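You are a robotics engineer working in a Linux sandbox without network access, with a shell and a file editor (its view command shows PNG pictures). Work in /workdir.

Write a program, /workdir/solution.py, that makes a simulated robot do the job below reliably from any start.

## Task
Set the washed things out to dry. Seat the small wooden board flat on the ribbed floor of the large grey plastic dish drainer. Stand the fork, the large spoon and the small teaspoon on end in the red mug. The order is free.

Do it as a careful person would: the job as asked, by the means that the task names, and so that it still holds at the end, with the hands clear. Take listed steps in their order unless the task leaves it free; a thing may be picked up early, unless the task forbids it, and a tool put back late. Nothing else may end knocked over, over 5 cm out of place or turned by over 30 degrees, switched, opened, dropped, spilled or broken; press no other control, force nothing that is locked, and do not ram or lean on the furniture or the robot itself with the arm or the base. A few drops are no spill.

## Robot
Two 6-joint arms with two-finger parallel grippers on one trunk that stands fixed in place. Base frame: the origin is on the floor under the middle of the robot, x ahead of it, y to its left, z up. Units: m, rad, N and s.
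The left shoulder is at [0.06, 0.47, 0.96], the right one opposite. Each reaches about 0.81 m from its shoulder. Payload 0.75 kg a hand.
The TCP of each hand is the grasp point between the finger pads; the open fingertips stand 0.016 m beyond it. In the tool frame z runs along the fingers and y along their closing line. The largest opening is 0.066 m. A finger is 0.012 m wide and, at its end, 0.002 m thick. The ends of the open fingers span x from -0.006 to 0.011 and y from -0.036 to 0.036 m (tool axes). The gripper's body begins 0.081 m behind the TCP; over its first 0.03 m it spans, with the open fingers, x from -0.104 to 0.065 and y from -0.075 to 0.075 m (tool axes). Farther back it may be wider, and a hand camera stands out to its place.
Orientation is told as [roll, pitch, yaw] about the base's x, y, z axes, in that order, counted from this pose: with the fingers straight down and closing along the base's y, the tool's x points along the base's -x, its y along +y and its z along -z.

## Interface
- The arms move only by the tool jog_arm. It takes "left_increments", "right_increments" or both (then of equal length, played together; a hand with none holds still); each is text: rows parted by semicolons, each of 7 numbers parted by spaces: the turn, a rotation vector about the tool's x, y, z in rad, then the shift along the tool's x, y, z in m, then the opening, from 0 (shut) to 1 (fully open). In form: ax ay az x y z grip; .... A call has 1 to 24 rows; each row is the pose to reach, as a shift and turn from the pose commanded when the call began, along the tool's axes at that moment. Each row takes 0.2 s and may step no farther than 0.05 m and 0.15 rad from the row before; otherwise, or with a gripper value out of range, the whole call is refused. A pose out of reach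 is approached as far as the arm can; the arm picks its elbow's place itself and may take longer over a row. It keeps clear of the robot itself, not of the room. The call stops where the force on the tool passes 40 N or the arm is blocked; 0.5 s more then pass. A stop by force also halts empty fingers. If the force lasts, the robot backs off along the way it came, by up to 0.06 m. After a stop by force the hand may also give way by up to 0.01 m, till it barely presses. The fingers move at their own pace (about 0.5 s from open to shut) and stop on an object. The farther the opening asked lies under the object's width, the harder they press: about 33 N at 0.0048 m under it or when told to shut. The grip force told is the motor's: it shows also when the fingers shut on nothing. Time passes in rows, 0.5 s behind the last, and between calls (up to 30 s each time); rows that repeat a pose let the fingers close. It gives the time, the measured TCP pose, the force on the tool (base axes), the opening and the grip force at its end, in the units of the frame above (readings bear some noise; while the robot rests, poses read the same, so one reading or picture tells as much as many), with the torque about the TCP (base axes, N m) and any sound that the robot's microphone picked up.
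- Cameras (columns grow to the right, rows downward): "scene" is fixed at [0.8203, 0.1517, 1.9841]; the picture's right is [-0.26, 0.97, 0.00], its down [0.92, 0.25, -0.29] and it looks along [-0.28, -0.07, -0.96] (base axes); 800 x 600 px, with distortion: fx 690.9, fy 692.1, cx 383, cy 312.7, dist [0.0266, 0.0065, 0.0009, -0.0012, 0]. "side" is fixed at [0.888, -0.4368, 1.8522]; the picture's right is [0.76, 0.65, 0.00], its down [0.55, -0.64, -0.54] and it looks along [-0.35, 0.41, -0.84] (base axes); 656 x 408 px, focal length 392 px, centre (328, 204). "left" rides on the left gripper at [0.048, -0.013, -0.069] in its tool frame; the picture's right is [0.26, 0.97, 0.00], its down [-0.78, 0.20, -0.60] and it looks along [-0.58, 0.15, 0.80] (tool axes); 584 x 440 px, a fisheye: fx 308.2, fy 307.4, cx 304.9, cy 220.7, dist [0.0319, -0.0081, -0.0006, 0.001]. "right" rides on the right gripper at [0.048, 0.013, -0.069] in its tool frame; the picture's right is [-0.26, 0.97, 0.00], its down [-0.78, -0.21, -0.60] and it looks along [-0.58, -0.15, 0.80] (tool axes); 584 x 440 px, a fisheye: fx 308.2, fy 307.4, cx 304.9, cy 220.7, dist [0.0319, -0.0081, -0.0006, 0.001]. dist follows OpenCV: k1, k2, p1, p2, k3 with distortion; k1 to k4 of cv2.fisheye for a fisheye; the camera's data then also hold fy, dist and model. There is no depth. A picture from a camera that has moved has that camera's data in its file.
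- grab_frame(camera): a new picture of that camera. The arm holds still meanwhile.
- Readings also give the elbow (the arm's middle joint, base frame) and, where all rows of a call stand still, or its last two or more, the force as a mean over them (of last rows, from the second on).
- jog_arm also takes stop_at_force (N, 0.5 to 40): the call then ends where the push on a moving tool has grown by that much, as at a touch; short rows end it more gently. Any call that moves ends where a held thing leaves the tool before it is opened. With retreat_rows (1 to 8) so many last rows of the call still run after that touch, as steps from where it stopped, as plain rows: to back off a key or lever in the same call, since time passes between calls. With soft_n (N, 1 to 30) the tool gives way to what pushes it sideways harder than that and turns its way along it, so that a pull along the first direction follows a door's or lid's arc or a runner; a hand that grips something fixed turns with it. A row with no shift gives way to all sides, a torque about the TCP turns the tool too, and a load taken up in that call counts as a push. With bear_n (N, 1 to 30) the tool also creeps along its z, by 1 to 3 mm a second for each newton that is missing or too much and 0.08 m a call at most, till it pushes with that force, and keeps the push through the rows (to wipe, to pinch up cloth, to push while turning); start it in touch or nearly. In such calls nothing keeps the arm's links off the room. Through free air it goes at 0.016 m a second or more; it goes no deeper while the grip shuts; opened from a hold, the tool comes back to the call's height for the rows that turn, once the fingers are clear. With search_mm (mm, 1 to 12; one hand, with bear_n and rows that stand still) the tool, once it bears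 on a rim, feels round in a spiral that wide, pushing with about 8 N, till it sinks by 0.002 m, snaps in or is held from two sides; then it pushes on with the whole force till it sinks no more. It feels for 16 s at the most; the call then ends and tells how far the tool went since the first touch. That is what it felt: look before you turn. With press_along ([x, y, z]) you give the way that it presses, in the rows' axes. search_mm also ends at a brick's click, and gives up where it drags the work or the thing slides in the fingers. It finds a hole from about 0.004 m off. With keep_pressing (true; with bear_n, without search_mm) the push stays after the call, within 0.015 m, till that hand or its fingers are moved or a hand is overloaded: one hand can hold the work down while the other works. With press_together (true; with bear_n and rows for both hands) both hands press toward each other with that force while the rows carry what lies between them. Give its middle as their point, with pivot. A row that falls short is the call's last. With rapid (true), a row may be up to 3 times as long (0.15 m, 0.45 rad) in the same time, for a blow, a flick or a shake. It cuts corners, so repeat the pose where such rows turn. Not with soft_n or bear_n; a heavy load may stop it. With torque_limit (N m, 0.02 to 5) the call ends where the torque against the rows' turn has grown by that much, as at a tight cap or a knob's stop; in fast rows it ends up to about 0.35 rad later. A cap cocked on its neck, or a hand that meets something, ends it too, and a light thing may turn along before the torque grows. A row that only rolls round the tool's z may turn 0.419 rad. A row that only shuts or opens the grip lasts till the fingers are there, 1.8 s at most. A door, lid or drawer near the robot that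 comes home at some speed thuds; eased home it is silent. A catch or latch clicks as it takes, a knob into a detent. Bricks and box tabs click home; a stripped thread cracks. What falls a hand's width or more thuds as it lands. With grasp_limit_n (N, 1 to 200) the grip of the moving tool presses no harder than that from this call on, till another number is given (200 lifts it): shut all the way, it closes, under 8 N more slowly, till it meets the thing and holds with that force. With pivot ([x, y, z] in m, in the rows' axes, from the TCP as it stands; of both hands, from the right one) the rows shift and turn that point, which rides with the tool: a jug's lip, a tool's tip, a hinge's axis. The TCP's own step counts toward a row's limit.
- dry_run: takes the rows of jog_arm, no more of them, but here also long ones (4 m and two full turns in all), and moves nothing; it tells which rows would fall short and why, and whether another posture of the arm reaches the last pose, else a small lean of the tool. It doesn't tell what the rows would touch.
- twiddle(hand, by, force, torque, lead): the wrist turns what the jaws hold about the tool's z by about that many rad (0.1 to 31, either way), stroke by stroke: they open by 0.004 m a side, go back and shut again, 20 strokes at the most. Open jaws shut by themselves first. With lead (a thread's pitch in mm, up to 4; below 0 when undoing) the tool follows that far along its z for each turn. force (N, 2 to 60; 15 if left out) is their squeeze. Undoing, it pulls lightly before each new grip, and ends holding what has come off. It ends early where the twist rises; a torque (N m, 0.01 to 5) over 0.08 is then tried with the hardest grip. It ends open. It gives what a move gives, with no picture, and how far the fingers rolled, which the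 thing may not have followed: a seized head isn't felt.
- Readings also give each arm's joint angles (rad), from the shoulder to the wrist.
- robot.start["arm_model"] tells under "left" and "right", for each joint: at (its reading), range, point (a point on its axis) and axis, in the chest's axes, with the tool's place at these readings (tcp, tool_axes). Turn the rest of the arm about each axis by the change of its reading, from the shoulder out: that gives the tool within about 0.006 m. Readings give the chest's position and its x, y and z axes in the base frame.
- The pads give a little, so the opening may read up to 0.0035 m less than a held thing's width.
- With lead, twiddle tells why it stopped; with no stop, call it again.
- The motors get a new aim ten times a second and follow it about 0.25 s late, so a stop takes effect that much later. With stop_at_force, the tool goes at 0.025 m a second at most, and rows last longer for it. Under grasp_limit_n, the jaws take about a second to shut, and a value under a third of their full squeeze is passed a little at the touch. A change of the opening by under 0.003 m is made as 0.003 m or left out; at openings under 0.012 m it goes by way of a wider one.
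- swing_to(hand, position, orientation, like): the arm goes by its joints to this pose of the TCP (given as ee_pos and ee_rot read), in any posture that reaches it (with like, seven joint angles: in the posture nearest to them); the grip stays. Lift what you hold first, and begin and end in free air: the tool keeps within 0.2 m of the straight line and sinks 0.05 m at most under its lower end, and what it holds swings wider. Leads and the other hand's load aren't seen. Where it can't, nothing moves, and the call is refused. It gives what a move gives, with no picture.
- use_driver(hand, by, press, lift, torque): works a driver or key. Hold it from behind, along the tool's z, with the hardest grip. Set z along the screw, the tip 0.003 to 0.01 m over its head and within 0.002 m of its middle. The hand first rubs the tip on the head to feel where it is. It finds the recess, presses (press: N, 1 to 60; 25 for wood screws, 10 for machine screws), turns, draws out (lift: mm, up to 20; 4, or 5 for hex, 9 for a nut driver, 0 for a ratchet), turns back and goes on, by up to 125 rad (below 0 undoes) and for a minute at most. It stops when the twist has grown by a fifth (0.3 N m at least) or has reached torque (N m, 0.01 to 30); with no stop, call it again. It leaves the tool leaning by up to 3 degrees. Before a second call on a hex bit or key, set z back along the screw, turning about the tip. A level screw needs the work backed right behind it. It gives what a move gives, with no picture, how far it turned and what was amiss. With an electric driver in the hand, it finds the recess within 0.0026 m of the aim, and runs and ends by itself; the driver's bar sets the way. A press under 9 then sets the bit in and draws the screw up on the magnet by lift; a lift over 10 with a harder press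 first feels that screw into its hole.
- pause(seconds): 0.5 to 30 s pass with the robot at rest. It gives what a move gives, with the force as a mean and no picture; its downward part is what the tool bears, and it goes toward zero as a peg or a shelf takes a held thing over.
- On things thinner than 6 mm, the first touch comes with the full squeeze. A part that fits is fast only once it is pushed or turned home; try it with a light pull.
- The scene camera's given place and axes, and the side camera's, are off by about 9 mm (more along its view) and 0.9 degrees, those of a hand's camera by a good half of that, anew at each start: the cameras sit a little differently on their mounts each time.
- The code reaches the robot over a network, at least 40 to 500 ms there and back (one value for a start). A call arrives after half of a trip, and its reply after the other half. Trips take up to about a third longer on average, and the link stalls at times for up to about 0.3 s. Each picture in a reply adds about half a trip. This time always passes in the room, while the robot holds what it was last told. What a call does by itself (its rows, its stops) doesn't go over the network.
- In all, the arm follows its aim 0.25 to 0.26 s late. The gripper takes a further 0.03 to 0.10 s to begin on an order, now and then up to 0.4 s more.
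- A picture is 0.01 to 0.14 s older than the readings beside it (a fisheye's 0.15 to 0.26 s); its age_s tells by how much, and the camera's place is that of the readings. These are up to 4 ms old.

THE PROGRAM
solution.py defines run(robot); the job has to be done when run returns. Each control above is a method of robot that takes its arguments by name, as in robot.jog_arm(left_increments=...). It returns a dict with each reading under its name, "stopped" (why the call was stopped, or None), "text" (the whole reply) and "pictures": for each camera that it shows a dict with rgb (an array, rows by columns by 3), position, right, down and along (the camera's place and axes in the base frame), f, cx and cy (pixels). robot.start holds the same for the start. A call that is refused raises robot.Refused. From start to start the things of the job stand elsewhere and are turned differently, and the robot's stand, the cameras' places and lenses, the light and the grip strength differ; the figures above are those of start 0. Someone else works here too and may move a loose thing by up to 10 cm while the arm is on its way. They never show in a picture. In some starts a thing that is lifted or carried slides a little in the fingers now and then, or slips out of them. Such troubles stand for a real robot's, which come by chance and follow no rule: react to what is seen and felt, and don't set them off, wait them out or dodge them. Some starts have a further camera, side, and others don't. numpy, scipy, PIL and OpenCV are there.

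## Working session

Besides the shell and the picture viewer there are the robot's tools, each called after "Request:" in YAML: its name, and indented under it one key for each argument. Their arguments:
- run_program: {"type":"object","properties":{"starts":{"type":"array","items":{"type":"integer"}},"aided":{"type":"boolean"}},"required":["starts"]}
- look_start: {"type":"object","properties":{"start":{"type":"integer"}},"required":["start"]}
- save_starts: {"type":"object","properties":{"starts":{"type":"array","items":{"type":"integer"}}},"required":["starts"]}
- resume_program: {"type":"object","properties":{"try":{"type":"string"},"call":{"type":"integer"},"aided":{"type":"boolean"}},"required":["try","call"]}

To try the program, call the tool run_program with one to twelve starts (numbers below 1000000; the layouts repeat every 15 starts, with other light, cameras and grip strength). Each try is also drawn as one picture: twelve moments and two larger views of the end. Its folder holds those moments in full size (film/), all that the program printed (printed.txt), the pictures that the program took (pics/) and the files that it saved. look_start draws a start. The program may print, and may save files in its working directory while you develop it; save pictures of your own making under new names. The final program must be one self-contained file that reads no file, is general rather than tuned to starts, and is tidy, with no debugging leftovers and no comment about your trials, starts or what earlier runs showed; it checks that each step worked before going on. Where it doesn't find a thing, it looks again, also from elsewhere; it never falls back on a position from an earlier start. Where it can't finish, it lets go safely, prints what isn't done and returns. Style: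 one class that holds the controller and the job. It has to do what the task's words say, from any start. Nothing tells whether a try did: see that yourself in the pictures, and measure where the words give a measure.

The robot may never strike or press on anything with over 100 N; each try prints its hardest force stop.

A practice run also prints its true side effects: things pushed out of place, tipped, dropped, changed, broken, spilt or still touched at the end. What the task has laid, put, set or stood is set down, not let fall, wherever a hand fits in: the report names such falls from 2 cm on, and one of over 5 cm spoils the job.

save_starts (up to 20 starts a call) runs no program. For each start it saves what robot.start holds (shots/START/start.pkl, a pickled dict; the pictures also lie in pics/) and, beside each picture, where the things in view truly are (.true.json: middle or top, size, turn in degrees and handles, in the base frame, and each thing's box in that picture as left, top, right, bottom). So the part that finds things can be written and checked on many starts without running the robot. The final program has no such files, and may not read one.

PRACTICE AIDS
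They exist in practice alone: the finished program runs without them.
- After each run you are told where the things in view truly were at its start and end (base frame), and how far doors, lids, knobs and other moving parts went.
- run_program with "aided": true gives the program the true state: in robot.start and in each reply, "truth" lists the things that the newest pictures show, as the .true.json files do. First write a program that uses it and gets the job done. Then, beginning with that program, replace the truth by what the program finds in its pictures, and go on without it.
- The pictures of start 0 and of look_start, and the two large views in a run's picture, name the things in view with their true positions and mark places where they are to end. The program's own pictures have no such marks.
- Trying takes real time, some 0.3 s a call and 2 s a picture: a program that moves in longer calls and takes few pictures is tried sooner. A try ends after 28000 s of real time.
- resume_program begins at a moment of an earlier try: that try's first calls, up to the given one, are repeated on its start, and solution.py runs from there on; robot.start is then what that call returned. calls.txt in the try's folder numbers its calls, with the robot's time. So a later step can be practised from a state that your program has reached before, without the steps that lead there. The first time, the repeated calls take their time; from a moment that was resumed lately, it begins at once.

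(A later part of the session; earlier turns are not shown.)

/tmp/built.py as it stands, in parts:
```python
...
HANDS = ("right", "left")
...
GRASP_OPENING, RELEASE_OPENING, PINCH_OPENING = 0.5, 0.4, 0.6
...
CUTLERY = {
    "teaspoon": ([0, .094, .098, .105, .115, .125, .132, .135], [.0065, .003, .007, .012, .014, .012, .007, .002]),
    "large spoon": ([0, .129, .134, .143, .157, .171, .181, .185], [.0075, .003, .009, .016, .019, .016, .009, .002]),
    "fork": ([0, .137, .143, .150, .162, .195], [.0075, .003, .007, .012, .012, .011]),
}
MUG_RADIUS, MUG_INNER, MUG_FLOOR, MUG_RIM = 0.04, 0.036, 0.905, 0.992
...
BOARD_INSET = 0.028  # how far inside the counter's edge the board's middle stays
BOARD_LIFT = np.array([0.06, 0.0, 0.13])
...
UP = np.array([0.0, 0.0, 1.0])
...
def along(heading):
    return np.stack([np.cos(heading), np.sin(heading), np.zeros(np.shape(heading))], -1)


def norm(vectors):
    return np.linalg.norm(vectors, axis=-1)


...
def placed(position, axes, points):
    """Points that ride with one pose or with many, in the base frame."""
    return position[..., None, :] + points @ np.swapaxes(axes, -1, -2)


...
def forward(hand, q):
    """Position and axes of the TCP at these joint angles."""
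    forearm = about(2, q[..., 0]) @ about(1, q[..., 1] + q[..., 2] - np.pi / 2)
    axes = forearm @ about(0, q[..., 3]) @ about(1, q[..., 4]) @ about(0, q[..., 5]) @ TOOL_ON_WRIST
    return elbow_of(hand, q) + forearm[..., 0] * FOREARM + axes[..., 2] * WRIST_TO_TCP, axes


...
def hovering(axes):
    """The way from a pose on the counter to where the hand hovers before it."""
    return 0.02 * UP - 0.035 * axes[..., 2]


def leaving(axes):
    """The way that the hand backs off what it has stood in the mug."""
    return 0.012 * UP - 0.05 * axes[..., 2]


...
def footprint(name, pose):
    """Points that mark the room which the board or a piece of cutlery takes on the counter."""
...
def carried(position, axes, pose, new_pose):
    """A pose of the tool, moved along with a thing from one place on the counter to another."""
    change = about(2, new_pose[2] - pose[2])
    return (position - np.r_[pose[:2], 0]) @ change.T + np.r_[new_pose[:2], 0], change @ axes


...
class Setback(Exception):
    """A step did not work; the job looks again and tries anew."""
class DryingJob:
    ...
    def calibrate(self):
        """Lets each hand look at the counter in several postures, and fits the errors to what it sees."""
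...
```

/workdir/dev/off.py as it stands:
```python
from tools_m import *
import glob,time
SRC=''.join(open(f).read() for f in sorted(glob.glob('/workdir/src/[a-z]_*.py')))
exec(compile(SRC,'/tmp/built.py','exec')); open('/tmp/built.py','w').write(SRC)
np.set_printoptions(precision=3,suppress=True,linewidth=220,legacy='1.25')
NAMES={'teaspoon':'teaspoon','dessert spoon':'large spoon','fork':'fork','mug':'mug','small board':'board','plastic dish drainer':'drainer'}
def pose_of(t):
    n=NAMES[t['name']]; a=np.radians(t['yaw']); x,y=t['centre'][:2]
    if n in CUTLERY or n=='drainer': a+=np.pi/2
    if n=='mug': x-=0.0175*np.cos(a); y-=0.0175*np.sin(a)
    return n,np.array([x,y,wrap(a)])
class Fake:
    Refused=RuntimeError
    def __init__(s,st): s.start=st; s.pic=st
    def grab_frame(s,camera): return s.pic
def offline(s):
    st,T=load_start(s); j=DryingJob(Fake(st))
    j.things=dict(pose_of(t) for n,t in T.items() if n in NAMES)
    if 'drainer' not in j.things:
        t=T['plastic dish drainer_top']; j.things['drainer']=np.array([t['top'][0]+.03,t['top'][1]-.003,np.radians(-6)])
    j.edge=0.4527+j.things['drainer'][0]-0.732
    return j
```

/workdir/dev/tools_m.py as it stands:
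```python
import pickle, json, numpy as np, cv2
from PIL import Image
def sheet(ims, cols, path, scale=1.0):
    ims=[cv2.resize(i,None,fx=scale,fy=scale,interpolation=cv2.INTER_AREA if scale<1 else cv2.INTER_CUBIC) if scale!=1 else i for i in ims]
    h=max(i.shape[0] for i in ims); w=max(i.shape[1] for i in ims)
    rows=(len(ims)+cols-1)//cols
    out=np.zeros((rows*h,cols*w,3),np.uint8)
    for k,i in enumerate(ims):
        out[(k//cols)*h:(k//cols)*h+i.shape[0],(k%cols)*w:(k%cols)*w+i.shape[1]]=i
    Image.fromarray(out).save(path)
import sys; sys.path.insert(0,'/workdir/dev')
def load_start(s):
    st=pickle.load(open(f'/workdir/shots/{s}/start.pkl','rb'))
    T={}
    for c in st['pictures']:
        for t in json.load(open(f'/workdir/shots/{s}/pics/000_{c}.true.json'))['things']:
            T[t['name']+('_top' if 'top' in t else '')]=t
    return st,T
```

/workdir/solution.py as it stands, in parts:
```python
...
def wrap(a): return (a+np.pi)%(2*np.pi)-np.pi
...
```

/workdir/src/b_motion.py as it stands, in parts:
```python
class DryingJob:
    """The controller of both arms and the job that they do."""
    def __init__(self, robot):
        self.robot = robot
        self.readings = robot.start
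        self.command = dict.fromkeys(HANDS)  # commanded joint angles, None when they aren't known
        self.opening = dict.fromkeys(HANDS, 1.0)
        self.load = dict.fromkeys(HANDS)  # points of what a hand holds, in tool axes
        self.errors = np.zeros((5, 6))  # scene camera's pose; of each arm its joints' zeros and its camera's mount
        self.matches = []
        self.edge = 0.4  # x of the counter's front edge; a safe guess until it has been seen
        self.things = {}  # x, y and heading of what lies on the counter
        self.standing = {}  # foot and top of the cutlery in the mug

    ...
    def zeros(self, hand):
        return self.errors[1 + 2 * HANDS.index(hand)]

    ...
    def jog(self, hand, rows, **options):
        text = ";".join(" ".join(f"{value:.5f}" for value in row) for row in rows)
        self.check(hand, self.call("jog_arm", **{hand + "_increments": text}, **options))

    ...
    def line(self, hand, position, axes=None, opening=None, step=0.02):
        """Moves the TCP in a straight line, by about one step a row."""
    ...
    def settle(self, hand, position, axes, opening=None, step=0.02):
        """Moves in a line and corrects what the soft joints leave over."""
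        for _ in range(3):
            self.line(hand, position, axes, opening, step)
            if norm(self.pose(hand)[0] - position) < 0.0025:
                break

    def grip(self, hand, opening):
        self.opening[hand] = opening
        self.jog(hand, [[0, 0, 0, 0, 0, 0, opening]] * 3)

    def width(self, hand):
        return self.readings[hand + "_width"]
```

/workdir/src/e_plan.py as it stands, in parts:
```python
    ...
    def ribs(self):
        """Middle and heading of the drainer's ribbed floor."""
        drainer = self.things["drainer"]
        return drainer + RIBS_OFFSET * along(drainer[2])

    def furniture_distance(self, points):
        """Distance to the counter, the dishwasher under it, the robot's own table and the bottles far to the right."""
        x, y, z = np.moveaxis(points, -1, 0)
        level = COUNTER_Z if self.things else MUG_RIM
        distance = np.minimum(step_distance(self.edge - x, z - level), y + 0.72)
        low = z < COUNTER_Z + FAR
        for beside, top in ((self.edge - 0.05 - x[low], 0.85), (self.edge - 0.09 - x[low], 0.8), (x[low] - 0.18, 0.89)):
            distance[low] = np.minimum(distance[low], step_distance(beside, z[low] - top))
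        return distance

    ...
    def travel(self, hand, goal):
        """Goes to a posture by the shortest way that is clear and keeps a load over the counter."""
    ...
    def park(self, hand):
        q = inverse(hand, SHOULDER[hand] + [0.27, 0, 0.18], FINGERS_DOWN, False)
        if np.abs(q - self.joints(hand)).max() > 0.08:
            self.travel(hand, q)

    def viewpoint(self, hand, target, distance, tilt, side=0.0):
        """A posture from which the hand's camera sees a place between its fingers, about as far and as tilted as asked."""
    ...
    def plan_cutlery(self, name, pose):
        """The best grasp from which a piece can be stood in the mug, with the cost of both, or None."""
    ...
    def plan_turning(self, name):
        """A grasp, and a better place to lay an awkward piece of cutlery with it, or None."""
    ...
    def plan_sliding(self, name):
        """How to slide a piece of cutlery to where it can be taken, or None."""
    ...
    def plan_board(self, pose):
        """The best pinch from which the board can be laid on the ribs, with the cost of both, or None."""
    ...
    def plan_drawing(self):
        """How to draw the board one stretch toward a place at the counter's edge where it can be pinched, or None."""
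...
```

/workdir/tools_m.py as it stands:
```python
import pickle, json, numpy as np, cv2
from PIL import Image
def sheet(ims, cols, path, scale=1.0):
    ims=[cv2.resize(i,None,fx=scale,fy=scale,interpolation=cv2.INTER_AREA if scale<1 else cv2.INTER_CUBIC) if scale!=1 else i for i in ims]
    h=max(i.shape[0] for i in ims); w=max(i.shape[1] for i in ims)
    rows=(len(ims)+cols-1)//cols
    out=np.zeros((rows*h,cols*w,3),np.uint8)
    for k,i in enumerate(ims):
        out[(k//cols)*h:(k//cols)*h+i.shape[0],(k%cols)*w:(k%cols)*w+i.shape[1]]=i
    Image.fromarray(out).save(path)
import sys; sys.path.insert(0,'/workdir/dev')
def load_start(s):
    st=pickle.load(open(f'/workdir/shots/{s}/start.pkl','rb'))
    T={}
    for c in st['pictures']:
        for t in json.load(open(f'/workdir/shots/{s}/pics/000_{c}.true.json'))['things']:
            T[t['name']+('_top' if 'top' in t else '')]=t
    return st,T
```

View /tmp/a.png

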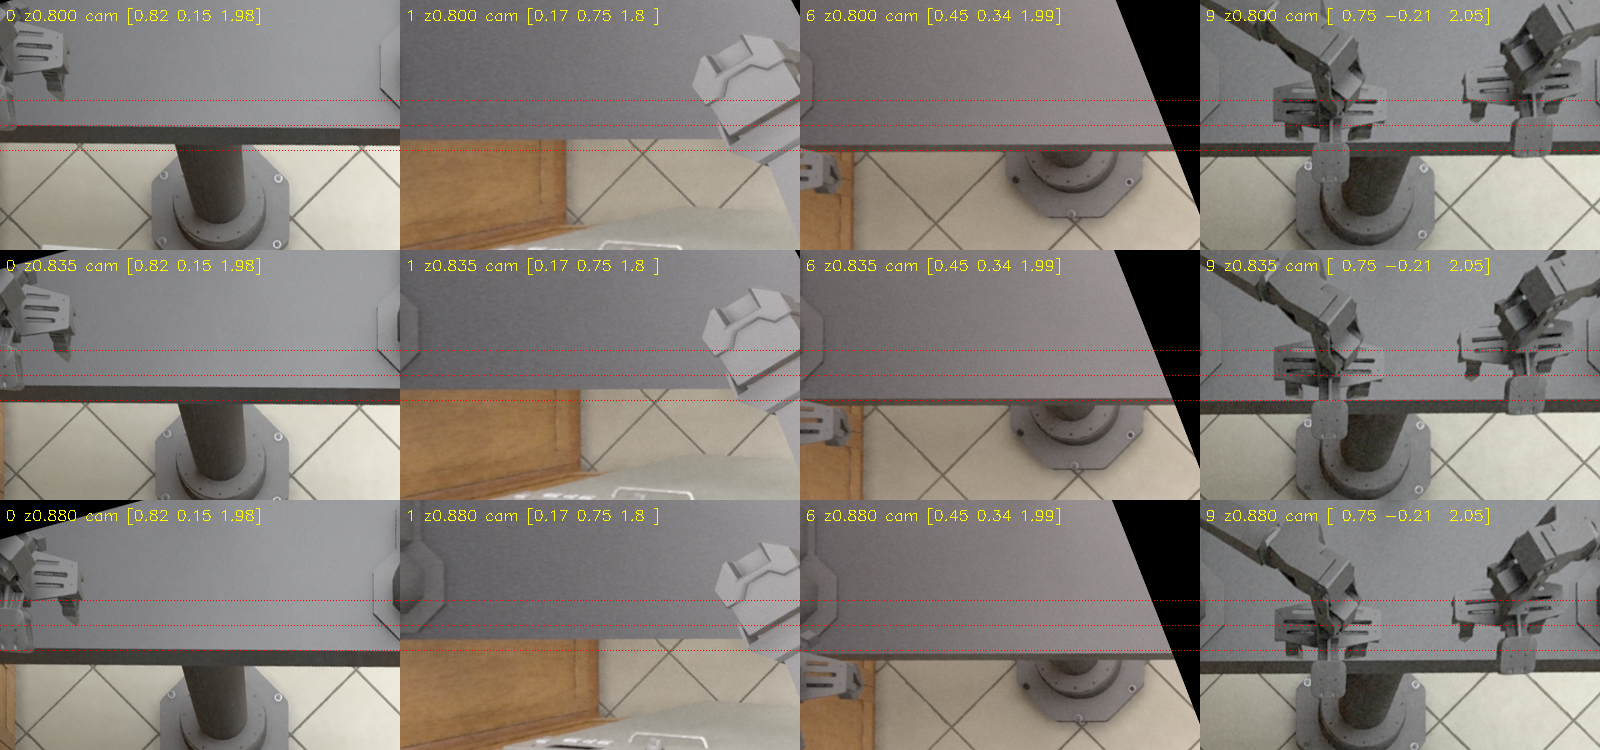

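```bash
cd /workdir; sed -i 's/(x\[low\] - 0.18, 0.89)/(x[low] - 0.185, 0.835)/' src/e_plan.py
cat > src/f_job.py <<'E'
    # ---- Steps --------------------------------------------------------------------------------------------

    def confirm(self, hand, name, plan):
        """Looks at a thing just before it is touched, and moves the plan along to where it is seen."""
        pose = self.find(name, self.look(hand), plan.pose)
        if pose is None:
            raise Setback(f"the {name} isn't where it was")
        self.things[name] = pose
        if norm(pose[:2] - plan.pose[:2]) > 0.012 or abs(wrap(pose[2] - plan.pose[2])) > 0.12:
            raise Setback(f"the {name} has moved")
        plan.position, plan.axes = carried(plan.position, plan.axes, plan.pose, pose)
        plan.pose = pose

    def shut_on(self, hand, name, least, most):
        self.grip(hand, 0.0)
        if not least < self.width(hand) < most:
            raise Setback(f"the fingers missed the {name}")

    def check_hold(self, hand, name):
        if self.width(hand) < 0.003:
            raise Setback(f"the {name} slipped out")

    def take(self, name, grasp):
        self.travel("right", grasp.hover)
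        self.confirm("right", name, grasp)
        self.settle("right", grasp.position + 0.01 * UP, grasp.axes, GRASP_OPENING, step=0.012)
        self.confirm("right", name, grasp)
        self.line("right", grasp.position - 0.004 * UP, grasp.axes, step=0.004)
        self.shut_on("right", name, 0.003, 0.02)
        self.load["right"] = np.linspace(*grasp.ends, 12)
        self.holding = Record(name=name, grasp=grasp)
        del self.things[name]
        self.line("right", grasp.position + hovering(grasp.axes), grasp.axes, step=0.012)
        self.check_hold("right", name)

    def put_down(self, place):
        self.travel("right", place.hover)
        self.settle("right", place.position + 0.008 * UP, place.axes, step=0.012)
        self.line("right", place.position, place.axes, step=0.004)
        self.let_go("right", GRASP_OPENING)
        self.line("right", place.position + hovering(place.axes), place.axes, step=0.012)

    def let_go(self, hand, opening):
        self.load[hand] = self.holding = None
        self.grip(hand, opening)

    def draw(self, name, press):
        """Presses the shut fingers on a thing and slides it over the counter."""
        hand = press.hand
        self.travel(hand, press.hover)
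        self.confirm(hand, name, press)
        self.settle(hand, press.position + 0.012 * UP, press.axes, 0.5, step=0.012)
        self.confirm(hand, name, press)
        self.settle(hand, press.position + 0.003 * UP, press.axes, 0.0, step=0.003)
        axes = forward(hand, self.command[hand])[1]
        shares = np.r_[np.zeros(8), np.linspace(0, 1, 15)[1:], 1]
        self.command[hand] = None
        self.jog(hand, [[0, 0, 0, *(share * press.shift @ axes), 0] for share in shares], bear_n=8, press_along=(-UP @ axes).tolist())
        self.line(hand, self.pose(hand)[0] + 0.02 * UP, step=0.01)
        self.line(hand, press.position + press.shift + hovering(press.axes), press.axes, 1.0)
        self.things[name] = press.pose + press.shift

    def stand(self, name, grasp):
        """Takes a piece of cutlery and stands it in the mug."""
        self.travel("left", self.viewpoint("left", np.r_[self.things["mug"][:2], MUG_RIM], 0.36, 1.0))
        self.take(name, grasp)
        for _ in range(3):
            insertion = self.insertion(grasp)
            if insertion is None:
                raise Setback(f"there is no way into the mug with the {name}")
            self.travel("right", insertion.hover)
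            self.settle("right", insertion.above, insertion.axes)
            if norm(self.watch_mug()[:2] - insertion.mug[:2]) < 0.008:
                break
        else:
            raise Setback("the mug doesn't keep still")
        self.check_hold("right", name)
        position = insertion.position + np.r_[self.things["mug"][:2] - insertion.mug[:2], 0]
        self.probe(name, "hover")
        self.settle("right", position + 0.25 * (insertion.above - insertion.position), insertion.axes, step=0.012)
        self.line("right", position, insertion.axes, step=0.005)
        self.probe(name, "down")
        self.let_go("right", RELEASE_OPENING)
        self.standing[name] = placed(position, insertion.axes, grasp.ends)
        self.line("right", position + leaving(insertion.axes), insertion.axes, step=0.008)
        self.probe(name, "left")

    def watch_mug(self):
        for camera in ("left", "scene"):
            pose = self.find("mug", self.look(camera), self.things["mug"])
            if pose is not None:
                self.things["mug"] = pose
                return pose
        raise Setback("the mug can't be seen")

    def lay(self, pinch):
        """Pinches the board where it juts out and lays it on the drainer's ribs."""
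        self.grip("left", PINCH_OPENING)
        self.travel("left", pinch.back)
        self.settle("left", pinch.position - 0.045 * pinch.axes[:, 2], pinch.axes)
        self.confirm("scene", "board", pinch)
        self.settle("left", pinch.position + 0.001 * UP, pinch.axes, step=0.008)
        self.confirm("scene", "board", pinch)
        self.shut_on("left", "board", 0.003, 0.012)
        self.load["left"] = (footprint("board", pinch.pose)[::4] - pinch.position) @ pinch.axes
        self.holding = Record(name="board", grasp=pinch)
        del self.things["board"]
        self.line("left", pinch.position + 0.035 * UP, pinch.axes, step=0.008)
        self.line("left", pinch.position + BOARD_LIFT, pinch.axes)
        self.check_hold("left", "board")
        laying = self.laying(pinch)
        entry, inside, near, down, low, back, out = laying.poses
        self.travel("left", laying.entry)
        self.probe("board", "entry")
        self.line("left", *inside)
        self.settle("left", *near, step=0.01)
        self.line("left", *down, step=0.004)
        self.probe("board", "down")
        self.let_go("left", 0.4)
        self.probe("board", "open")
        self.line("left", *low, 1.0, step=0.006)
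        self.probe("board", "low")
        self.line("left", *back, step=0.003)
        self.line("left", *out, step=0.012)
        self.probe("board", "out")

    def advance_board(self):
        """Does the next step with the board; tells whether there was one to do."""
        pose = self.things["board"]
        pinch = self.plan_board(pose) if pose[0] < self.edge + 0.07 else None
        if pinch is None or pinch.cost > 1.0 and pose[0] > self.edge + BOARD_INSET + 0.008:
            press = self.plan_drawing()
            if press:
                self.draw("board", press)
                return True
        if pinch:
            self.lay(pinch)
        return pinch is not None

    def advance_cutlery(self, name):
        """Does the next step with a piece of cutlery; tells whether there was one to do."""
        grasp = self.plan_cutlery(name, self.things[name])
        cost = grasp.total if grasp else np.inf
        if cost > 1.8 and self.shifts[name] < 3 or grasp is None:
            turning = self.plan_turning(name)
            if turning and turning.cost < cost - 0.4:
                self.shifts[name] += 1
                self.take(name, turning.grasp)
                self.put_down(turning)
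                return True
            sliding = self.plan_sliding(name) if cost > 2.8 else None
            if sliding and sliding.cost < cost - 0.4:
                self.shifts[name] += 1
                self.draw(name, sliding)
                return True
        if grasp:
            self.stand(name, grasp)
        return grasp is not None

    def advance(self):
        """Does the next step of the job; tells whether there was one to do."""
        if "board" in self.things and "drainer" in self.things and self.advance_board():
            return True
        if "mug" not in self.things:
            return False
        lying = sorted(self.things.keys() & CUTLERY.keys(), key=lambda name: norm(self.things[name][:2] - self.things["mug"][:2]))
        return any(self.advance_cutlery(name) for name in lying)

    def withdraw(self):
        """Frees both hands and takes them out of the way."""
        for hand in HANDS:
            if self.load[hand] is not None and self.width(hand) > 0.003:
                self.give_back(hand)
            self.load[hand] = None
            if self.opening[hand] < RELEASE_OPENING:
                self.grip(hand, RELEASE_OPENING)
            self.park(hand)
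            if self.opening[hand] < 1:
                self.grip(hand, 1.0)

    def give_back(self, hand):
        self.put_down(self.holding.grasp)

    def run(self):
        self.withdraw()
        self.calibrate()
        for _ in range(24):
            try:
                self.withdraw()
                self.survey()
                if not self.advance():
                    break
            except Setback as setback:
                print("Trying anew:", setback)
        self.withdraw()


def run(robot):
    DryingJob(robot).run()
E
sed -i 's/^        self.standing = {}  # foot and top of the cutlery in the mug/&\n        self.holding = None\n        self.shifts = dict.fromkeys(CUTLERY, 0)/' src/b_motion.py
cat > dev/logged.py <<'E'


import pickle, time
NAMES={'teaspoon':'teaspoon','dessert spoon':'large spoon','fork':'fork','mug':'mug','small board':'board','plastic dish drainer':'drainer'}
np.set_printoptions(precision=3,suppress=True,linewidth=220,legacy='1.25')
def pose_of(t):
    n=NAMES[t['name']]; a=np.radians(t['yaw']); x,y=t['centre'][:2]
    if n in CUTLERY or n=='drainer': a+=np.pi/2
    if n=='mug': x-=0.0175*np.cos(a); y-=0.0175*np.sin(a)
    return n,np.array([x,y,wrap(a)])
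class Dev(DryingJob):
    def __init__(s,robot):
        super().__init__(robot); s.log=[('start',{},robot.start,'')]; s.notes=[]; s.truth={}; s.tag=''; s.views=[]; s.eat(robot.start)
    def eat(s,o):
        for t in o.get('truth',[]):
            if t['name'] in NAMES and 'centre' in t: s.truth[NAMES[t['name']]]=t
            if t['name']=='plastic dish drainer' and 'top' in t:
                a=np.radians(t['yaw']+90); s.truth['drainer']=dict(t,centre=np.array(t['top'])+0.03*along(a))
    def note(s,*a): s.notes.append('%d %.0fs '%(len(s.log)-1,s.readings['t'])+' '.join(str(x) for x in a))
    def call(s,control,**k):
        o=super().call(control,**k); s.eat(o); s.log.append((control,k,{a:b for a,b in o.items() if a not in('pictures','text')},s.tag))
        if o['stopped']: s.note('STOP',o['stopped'][:110])
        return o
    def look(s,c):
        v=super().look(c); v.n=len(s.log)-1; v.tag=s.tag; v.truth=dict(s.truth); v.things=dict(s.things); v.standing=dict(s.standing); v.edge=s.edge
        v.tool={h:s.pose(h) for h in HANDS}; v.widths={h:s.width(h) for h in HANDS}; v.readings={a:b for a,b in s.readings.items() if a not in('pictures','text','truth')}; v.load=dict(s.load)
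        s.views.append(v); return v
    def probe(s,name,what):
        if not s.truth: return
        s.tag=name+' '+what
        if PICS:
            for c in PICS.get(what,()): s.look(c)
        else: s.call('grab_frame',camera='scene')
        t=s.truth[name]; h='left' if name=='board' else 'right'; ex=''
        if s.load[h] is not None:
            w=placed(*s.pose(h),s.load[h]); ex='dev %s low %.3f'%((np.array(t['centre'])-w.mean(0))*1000,w[:,2].min())
        s.note('  ',name,what,t['centre'],t.get('tilt'),t.get('foot_top_z'),ex,s.readings[h+'_contact_force'])
def traced(name):
    f=getattr(Dev,name)
    def g(s,*a,**k):
        s.tag=name+' '+' '.join(x for x in a if isinstance(x,str)); s.note(s.tag,*[tuple(round(float(y),3) for y in x.kind) for x in a if hasattr(x,'kind')])
        try: return f(s,*a,**k)
        except Setback as e: s.note('SETBACK in',name,str(e)[:80]); raise
    setattr(Dev,name,g)
PICS={}
def run(robot):
    for n in ('take','put_down','draw','stand','lay','survey','calibrate'): traced(n)
    j=Dev(robot); t=time.process_time()
    try: j.run()
    finally:
        j.note('END cpu %.0f'%(time.process_time()-t),j.errors[1,:]*57.3,j.errors[3]*57.3)
        open('notes.txt','w').write('\n'.join(j.notes)+'\n')
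        for v in j.views: v.rgb=cv2.imencode('.png',v.rgb)[1]; v.free=None
        pickle.dump(dict(log=[(a,b,{k:v for k,v in c.items() if k!='pictures'},d) for a,b,c,d in j.log],views=j.views,errors=j.errors),open('log.pkl','wb'))
E
cat > dev/aided.py <<'E'
def _find(s,name,view,near=None):
    t=s.truth[name]
    if t['centre'][2]>0.915 and name not in('mug','drainer'): return None
    p=pose_of(t)[1]
    if near is not None and name=='board': p[2]=near[2]+wrap(2*(p[2]-near[2]))/2
    return p
def _survey(s):
    v=s.look('scene'); s.things={}
    for n in NAMES.values():
        p=s.find(n,v)
        if p is not None: s.things[n]=p; s.standing.pop(n,None)
    s.edge=0.4527+0.05*round((s.things['drainer'][0]-0.732)/0.05)
    if len(s.standing) and s.tag.startswith('survey'):
        s.note('   standing',[(n,s.truth[n]['tilt'],s.truth[n]['foot_top_z'][0]) for n in s.standing])
Dev.find=_find; Dev.survey=_survey
PICS={'hover':('right','scene'),'down':('scene',),'left':('left','right','scene'),'entry':('scene','left'),'open':('scene',),'low':('scene',),'out':('left','scene')}
E
cat > build.sh <<'E'
#!/bin/bash
cd /workdir
case $1 in
 final) cat src/[a-z]_*.py > solution.py;;
 dev) cat src/[a-z]_*.py dev/logged.py > solution.py;;
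 aided) cat src/[a-z]_*.py dev/logged.py dev/aided.py > solution.py;;
esac
python -c "import ast;ast.parse(open('solution.py').read())"
E
chmod +x build.sh; ./build.sh aided
cat > t_.py <<'E'
import tools_m
from off import *
r=lambda k: tuple(round(float(x),3) for x in k)
for s in range(15):
    j=offline(s); t=time.time()
    for it in range(5):
        p=j.plan_board(j.things['board'])
        if p and j.things['board'][0]<j.edge+0.035: print('  pinch %.2f %.2f'%(p.cost,p.total),r(p.kind),r(p.lay.kind),'%.1fs'%(time.time()-t)); break
        d=j.plan_drawing()
        if not d: print(s,'NO DRAW'); break
        print(s,d.hand,d.shift[:2],r(d.kind),end=';'); j.things['board']=j.things['board']+d.shift*(1-0.004/norm(d.shift))
E
python t_.py
```

```text
0 NO DRAW
1 NO DRAW
2 NO DRAW
3 NO DRAW
4 NO DRAW
5 NO DRAW
6 NO DRAW
7 NO DRAW
8 NO DRAW
9 NO DRAW
10 NO DRAW
11 NO DRAW
12 NO DRAW
13 NO DRAW
14 NO DRAW
```

```bash
cd /workdir; ls; cat build.sh; wc -l src/*.py dev/*.py
```

```text
build.sh
dev
pics
runs
shots
solution.py
src
start0
t_.py
tools_m.py
#!/bin/bash
cd /workdir
case $1 in
 final) cat src/[a-z]_*.py > solution.py;;
 dev) cat src/[a-z]_*.py dev/logged.py > solution.py;;
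 aided) cat src/[a-z]_*.py dev/logged.py dev/aided.py > solution.py;;
esac
python -c "import ast;ast.parse(open('solution.py').read())"
  291 src/a_head.py
  112 src/b_motion.py
  124 src/c_calib.py
  315 src/e_plan.py
  199 src/f_job.py
   16 dev/aided.py
   36 dev/base.py
   42 dev/cam.py
   24 dev/exp.py
   23 dev/fit1.py
   37 dev/fit2.py
   21 dev/getobs.py
   28 dev/kin.py
   54 dev/logged.py
   81 dev/mot.py
   22 dev/off.py
   55 dev/reg.py
   18 dev/tools_m.py
   21 dev/truecam.py
 1519 total
```

```bash
cd /workdir; cat src/a_head.py
```

```text
"""Stands the cutlery in the red mug and lays the small board in the dish drainer.

Both arms are first calibrated against the scene camera by the counter's grain. Things are found by their
outlines, and every pose is planned against a model of the gripper and of what stands on the counter.
"""
from itertools import product
from types import SimpleNamespace as Record

import cv2
import numpy as np
from scipy.optimize import least_squares, minimize
from scipy.spatial.transform import Rotation

# The arms. Joints: waist, shoulder, elbow, forearm roll, wrist pitch, wrist roll.
HANDS = ("right", "left")
SHOULDER = {"right": np.array([0.06, -0.47, 0.96]), "left": np.array([0.06, 0.47, 0.96])}
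JOINT_SIGN = {"right": np.ones(6), "left": np.array([-1.0, 1, 1, -1, 1, -1])}
UPPER_ARM, FOREARM, WRIST_TO_TCP = np.array([0.06, 0.0, 0.3]), 0.3, 0.2
TOOL_ON_WRIST = np.array([[0.0, 0, 1], [0, 1, 0], [-1, 0, 0]])
FINGERS_DOWN = np.diag([-1.0, 1, -1])
JOINT_MIN = np.array([-3.05, -1.81, 0.035, -3.05, -1.83, -3.05])
JOINT_MAX = np.array([3.05, 1.22, 3.10, 3.05, 2.19, 3.05])
ELBOW_MIN = 0.7  # stretched farther, the joints' friction reads as a force over the limit
LAG_RISING = np.array([-0.002, 0.008, -0.003, -0.004, -0.002, -0.006])  # reading less command, as a joint rises
LAG_FALLING = np.array([0.002, 0.042, 0.012, 0.004, 0.008, 0.006])

# The gripper, in tool axes. Finger sections: z, least x, most x, thickness. Body boxes: two corners.
HALF_OPENING = 0.033
GRASP_OPENING, RELEASE_OPENING, PINCH_OPENING = 0.5, 0.4, 0.6
FINGERTIP = np.array([0.003, 0.0, 0.016])
CAMERA_PLACE = np.array([0.048, 0.0, -0.069])
FINGER_SECTIONS = np.array([[16, -4, 11, 3], [0, -9, 13, 9], [-20, -18, 20, 18], [-40, -28, 28, 27],
                            [-60, -32, 32, 35], [-80, -32, 32, 35]]) / 1000
BODY_BOXES = np.array([[[-36, -75, -105], [33, 75, -80]], [[33, -22, -105], [66, 28, -72]],
                       [[-38, -25, -230], [25, 25, -105]], [[-115, -35, -148], [-38, 35, -103]]]) / 1000

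# The things. Cutlery: distances from the handle's end, and the half widths there.
COUNTER_Z = 0.9
CUTLERY = {
    "teaspoon": ([0, .094, .098, .105, .115, .125, .132, .135], [.0065, .003, .007, .012, .014, .012, .007, .002]),
    "large spoon": ([0, .129, .134, .143, .157, .171, .181, .185], [.0075, .003, .009, .016, .019, .016, .009, .002]),
    "fork": ([0, .137, .143, .150, .162, .195], [.0075, .003, .007, .012, .012, .011]),
}
MUG_RADIUS, MUG_INNER, MUG_FLOOR, MUG_RIM = 0.04, 0.036, 0.905, 0.992
BOARD_HALF, BOARD_THICKNESS = np.array([0.0675, 0.06]), 0.008
DRAINER_HALF, DRAINER_RIM, DRAINER_FLOOR = np.array([0.191, 0.149]), 0.99, 0.92
RIBS_OFFSET, RIBS_HALF = -0.03, np.array([0.125, 0.1])  # the ribbed floor, along and across the drainer
BOARD_INSET = 0.028  # how far inside the counter's edge the board's middle stays
BOARD_LIFT = np.array([0.06, 0.0, 0.13])
EXTENT = {"mug": (0.08, MUG_RIM), "drainer": (0.25, DRAINER_RIM)}  # radius and top of the tall things
FAR = 0.045  # gaps wider than this don't count

# Poses with a view of bare counter: heading and distance from the shoulder, height, tilt, roll and lean.
CALIBRATION_POSES = {
    "right": [(.6, .5, 1.06, .4, 0, -.4), (0, .45, 1.1, 0, -1.2, .4), (.1, .45, 1.1, 1, 0, .4), (.3, .5, 1.1, 1, .4, -.4),
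              (.6, .55, 1.1, 1, 1.2, -.4), (.5, .65, 1.1, 1, 2, .4), (.1, .5, 1.08, .2, 2.8, .4)],
    "left": [(-.9, .6, 1.06, .6, -.4, .4), (-.9, .45, 1.1, 1, -2.4, .4), (-.5, .55, 1.08, .4, 0, -.4),
             (-.7, .5, 1.1, 1, .4, .4), (-.5, .6, 1.1, 1, .8, -.4), (-.6, .6, 1.1, 1, 2, -.4), (-.5, .5, 1.1, .2, 2.4, -.4)],
}

UP = np.array([0.0, 0.0, 1.0])


def about(axis, angle):
    """Rotation matrices about the x, y or z axis (0, 1, 2)."""
    i, j = (axis + 1) % 3, (axis + 2) % 3
    matrix = np.zeros(np.shape(angle) + (3, 3))
    matrix[..., axis, axis] = 1
    matrix[..., i, i] = matrix[..., j, j] = np.cos(angle)
    matrix[..., j, i] = np.sin(angle)
    matrix[..., i, j] = -np.sin(angle)
    return matrix


def turn(vector):
    return Rotation.from_rotvec(vector).as_matrix()


def turn_between(axes, goal):
    """The rotation vector, in the first axes, that leads to the second."""
    return Rotation.from_matrix(axes.T @ goal).as_rotvec()


def wrap(angle):
    return (angle + np.pi) % (2 * np.pi) - np.pi


def along(heading):
    return np.stack([np.cos(heading), np.sin(heading), np.zeros(np.shape(heading))], -1)


def norm(vectors):
    return np.linalg.norm(vectors, axis=-1)


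def apply(axes, vectors):
    return np.einsum("...ij,...j->...i", axes, vectors)


def placed(position, axes, points):
    """Points that ride with one pose or with many, in the base frame."""
    return position[..., None, :] + points @ np.swapaxes(axes, -1, -2)


def grid(*values):
    """All combinations of the values, one flat array for each argument."""
    return [a.ravel() for a in np.meshgrid(*values, indexing="ij")]


def tool_axes(heading, tilt, roll=0.0, lean=0.0):
    """Fingers down, tilted forward along the heading, leaned sideways and rolled about themselves."""
    return about(2, heading) @ about(1, -tilt) @ about(0, lean) @ FINGERS_DOWN @ about(2, roll)


def euler(axes):
    matrix = axes @ FINGERS_DOWN
    yaw = np.arctan2(matrix[1, 0], matrix[0, 0])
    rest = about(2, -yaw) @ matrix
    return [float(np.arctan2(-rest[1, 2], rest[1, 1])), float(np.arctan2(-rest[2, 0], rest[0, 0])), float(yaw)]


def elbow_of(hand, q):
    return SHOULDER[hand] + about(2, q[..., 0]) @ about(1, q[..., 1]) @ UPPER_ARM


def forward(hand, q):
    """Position and axes of the TCP at these joint angles."""
    forearm = about(2, q[..., 0]) @ about(1, q[..., 1] + q[..., 2] - np.pi / 2)
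    axes = forearm @ about(0, q[..., 3]) @ about(1, q[..., 4]) @ about(0, q[..., 5]) @ TOOL_ON_WRIST
    return elbow_of(hand, q) + forearm[..., 0] * FOREARM + axes[..., 2] * WRIST_TO_TCP, axes


def inverse(hand, position, axes, flip):
    """Joint angles for TCP poses, with the wrist bent up where flip is set; nan where out of reach."""
    wrist = position - axes[..., 2] * WRIST_TO_TCP - SHOULDER[hand]
    upper, slant, span = norm(UPPER_ARM), np.arctan2(UPPER_ARM[0], UPPER_ARM[2]), norm(wrist)
    with np.errstate(invalid="ignore"):
        at_shoulder = np.arccos((upper ** 2 + span ** 2 - FOREARM ** 2) / (2 * upper * span))
        at_elbow = np.arccos((upper ** 2 + FOREARM ** 2 - span ** 2) / (2 * upper * FOREARM))
    waist = np.arctan2(wrist[..., 1], wrist[..., 0])
    shoulder = np.arctan2(norm(wrist[..., :2]), wrist[..., 2]) - at_shoulder - slant
    elbow = np.pi - at_elbow + slant
    rest = about(1, np.pi / 2 - shoulder - elbow) @ about(2, -waist) @ axes @ TOOL_ON_WRIST.T
    sign = np.where(flip, -1.0, 1.0)
    return np.stack([waist, shoulder, elbow, np.arctan2(sign * rest[..., 1, 0], -sign * rest[..., 2, 0]),
                     sign * np.arccos(np.clip(rest[..., 0, 0], -1, 1)),
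                     np.arctan2(sign * rest[..., 0, 1], sign * rest[..., 0, 2])], -1)


def nearest(hand, position, axes, like):
    """The joint angles for one pose that lie nearest to the given ones."""
    both = [inverse(hand, position, axes, flip) for flip in (False, True)]
    return min(both, key=lambda q: np.abs(q - like).sum())


def comfortable(q, margin=0.15):
    """Whether the arm can work in these postures."""
    return np.all((q > JOINT_MIN + margin) & (q < JOINT_MAX - margin), -1) & (q[..., 2] > ELBOW_MIN)


def smooth(q, other):
    """Whether the arm can work in both postures and go from one to the other without turning its wrist over."""
    return comfortable(q) & comfortable(other) & (np.abs(q - other).max(-1) < 0.9)


def bearing(hand, point):
    return np.arctan2(point[1] - SHOULDER[hand][1], point[0] - SHOULDER[hand][0])


def hovering(axes):
    """The way from a pose on the counter to where the hand hovers before it."""
    return 0.02 * UP - 0.035 * axes[..., 2]


def leaving(axes):
    """The way that the hand backs off what it has stood in the mug."""
    return 0.012 * UP - 0.05 * axes[..., 2]


def finger_points(opening):
    """Points on the edges of both fingers."""
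    heights = np.array([16, 8, 0, -10, -20, -30, -40, -50, -60, -75]) / 1000
    low, high, thick = (np.interp(-heights, -FINGER_SECTIONS[:, 0], FINGER_SECTIONS[:, k]) for k in (1, 2, 3))
    edges = [(low, 0 * thick), (high, 0 * thick), (0.4 * low, thick), (0.4 * high, thick)]
    return np.concatenate([np.c_[x, side * (opening * HALF_OPENING + y), heights] for x, y in edges for side in (1, -1)])


def box_points(low, high, spacing):
    """Points on the faces of a box."""
    points = np.c_[tuple(grid(*[np.linspace(a, b, int((b - a) / spacing) + 2) for a, b in zip(low, high)]))]
    return points[np.any(np.isclose(points, low) | np.isclose(points, high), axis=1)]


BODY_POINTS = np.concatenate([box_points(low, high, 0.024) for low, high in BODY_BOXES])


def box_distance(points, pose, half, top):
    """Signed distance to an upright box without a bottom; the pose is x, y and heading."""
    beyond = np.abs((points[..., :2] - pose[:2]) @ about(2, pose[2])[:2, :2]) - half
    return step_distance(step_distance(beyond[..., 0], beyond[..., 1]), points[..., 2] - top)


def rod_distance(points, start, end, radius):
    share = np.clip((points - start) @ (end - start) / np.sum((end - start) ** 2), 0, 1)
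    return norm(points - start - share[..., None] * (end - start)) - radius


def step_distance(beside, above):
    """Signed distance to a slab, from how far a point lies beside and above it."""
    return np.hypot(np.maximum(beside, 0), np.maximum(above, 0)) + np.minimum(np.maximum(beside, above), 0)


def length_of(name):
    return CUTLERY[name][0][-1]


def ends_of(name, pose):
    """The handle's end and the head's tip of a lying piece of cutlery."""
    return np.r_[pose[:2], COUNTER_Z + 0.003] + np.outer([-0.5, 0.5], length_of(name) * along(pose[2]))


def footprint(name, pose):
    """Points that mark the room which the board or a piece of cutlery takes on the counter."""
    if name == "board":
        points = box_points(np.r_[-BOARD_HALF, 0], np.r_[BOARD_HALF, 0], 0.02)
    else:
        stations = np.linspace(0, length_of(name), 16)
        points = np.concatenate([np.c_[stations - stations[-1] / 2, side * np.interp(stations, *CUTLERY[name]), 0 * stations]
                                 for side in (1, -1)])
    return placed(np.r_[pose[:2], COUNTER_Z + 0.004], about(2, pose[2]), points)


def carried(position, axes, pose, new_pose):
    """A pose of the tool, moved along with a thing from one place on the counter to another."""
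    change = about(2, new_pose[2] - pose[2])
    return (position - np.r_[pose[:2], 0]) @ change.T + np.r_[new_pose[:2], 0], change @ axes


def project(view, points):
    """Pixel columns and rows of points in the base frame."""
    x, y, z = np.moveaxis((points - view.position) @ view.axes, -1, 0)
    k = view.dist
    if view.fisheye:
        radius = np.hypot(x, y) + 1e-9
        angle = np.arctan2(radius, z)
        scale = angle * np.polyval([k[3], k[2], k[1], k[0], 1], np.minimum(angle, 1.4) ** 2) / radius
        flat = [x * scale, y * scale]
    else:
        a, b = (np.clip(v / np.maximum(z, 1e-3), -3, 3) for v in (x, y))
        square = a * a + b * b
        scale = np.polyval([k[4], k[1], k[0], 1], np.minimum(square, 1))
        flat = [a * scale + 2 * k[2] * a * b + k[3] * (square + 2 * a * a),
                b * scale + 2 * k[3] * a * b + k[2] * (square + 2 * b * b)]
    return (np.stack(flat, -1) * view.focal + view.centre).astype(np.float32)


def top_view(view, image, box, height, step):
    """An image of the view redrawn on a level plane (rows along x, columns along y), and where it is seen."""
    x, y = np.meshgrid(np.arange(box[0], box[1], step), np.arange(box[2], box[3], step), indexing="ij")
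    points = np.stack([x, y, np.full_like(x, height)], -1)
    pixels, distance = project(view, points), norm(points - view.position)
    pixel_size = distance / view.focal[0]
    drawn = cv2.remap(image, pixels, None, cv2.INTER_LINEAR)
    for ratio in (2, 4):
        fine = step > ratio * pixel_size
        if fine.any():
            drawn[fine] = cv2.remap(cv2.GaussianBlur(image, (0, 0), 0.6 * ratio), pixels, None, cv2.INTER_LINEAR)[fine]
    sharp = pixel_size * distance < 0.005 * (view.position[2] - height)
    return drawn, sharp & (cv2.remap(view.free, pixels, None, cv2.INTER_NEAREST) > 0)


def blur(image, seen, sigma):
    weight = seen.astype(np.float32)
    return cv2.GaussianBlur(image * weight, (0, 0), sigma) / (cv2.GaussianBlur(weight, (0, 0), sigma) + 1e-4)


def brightness(view):
    return np.log(view.rgb.mean(-1, dtype=np.float32) + 12)


def grain(view, box, step):
    """The counter's fine pattern as the view shows it from above."""
    image, seen = top_view(view, brightness(view), box, COUNTER_Z, step)
    detail = blur(image, seen, 1) - blur(image, seen, 5)
    return (detail / np.sqrt(blur(detail ** 2, seen, 10) + 1e-4) * seen).astype(np.float32), seen


class Setback(Exception):
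    """A step did not work; the job looks again and tries anew."""
```

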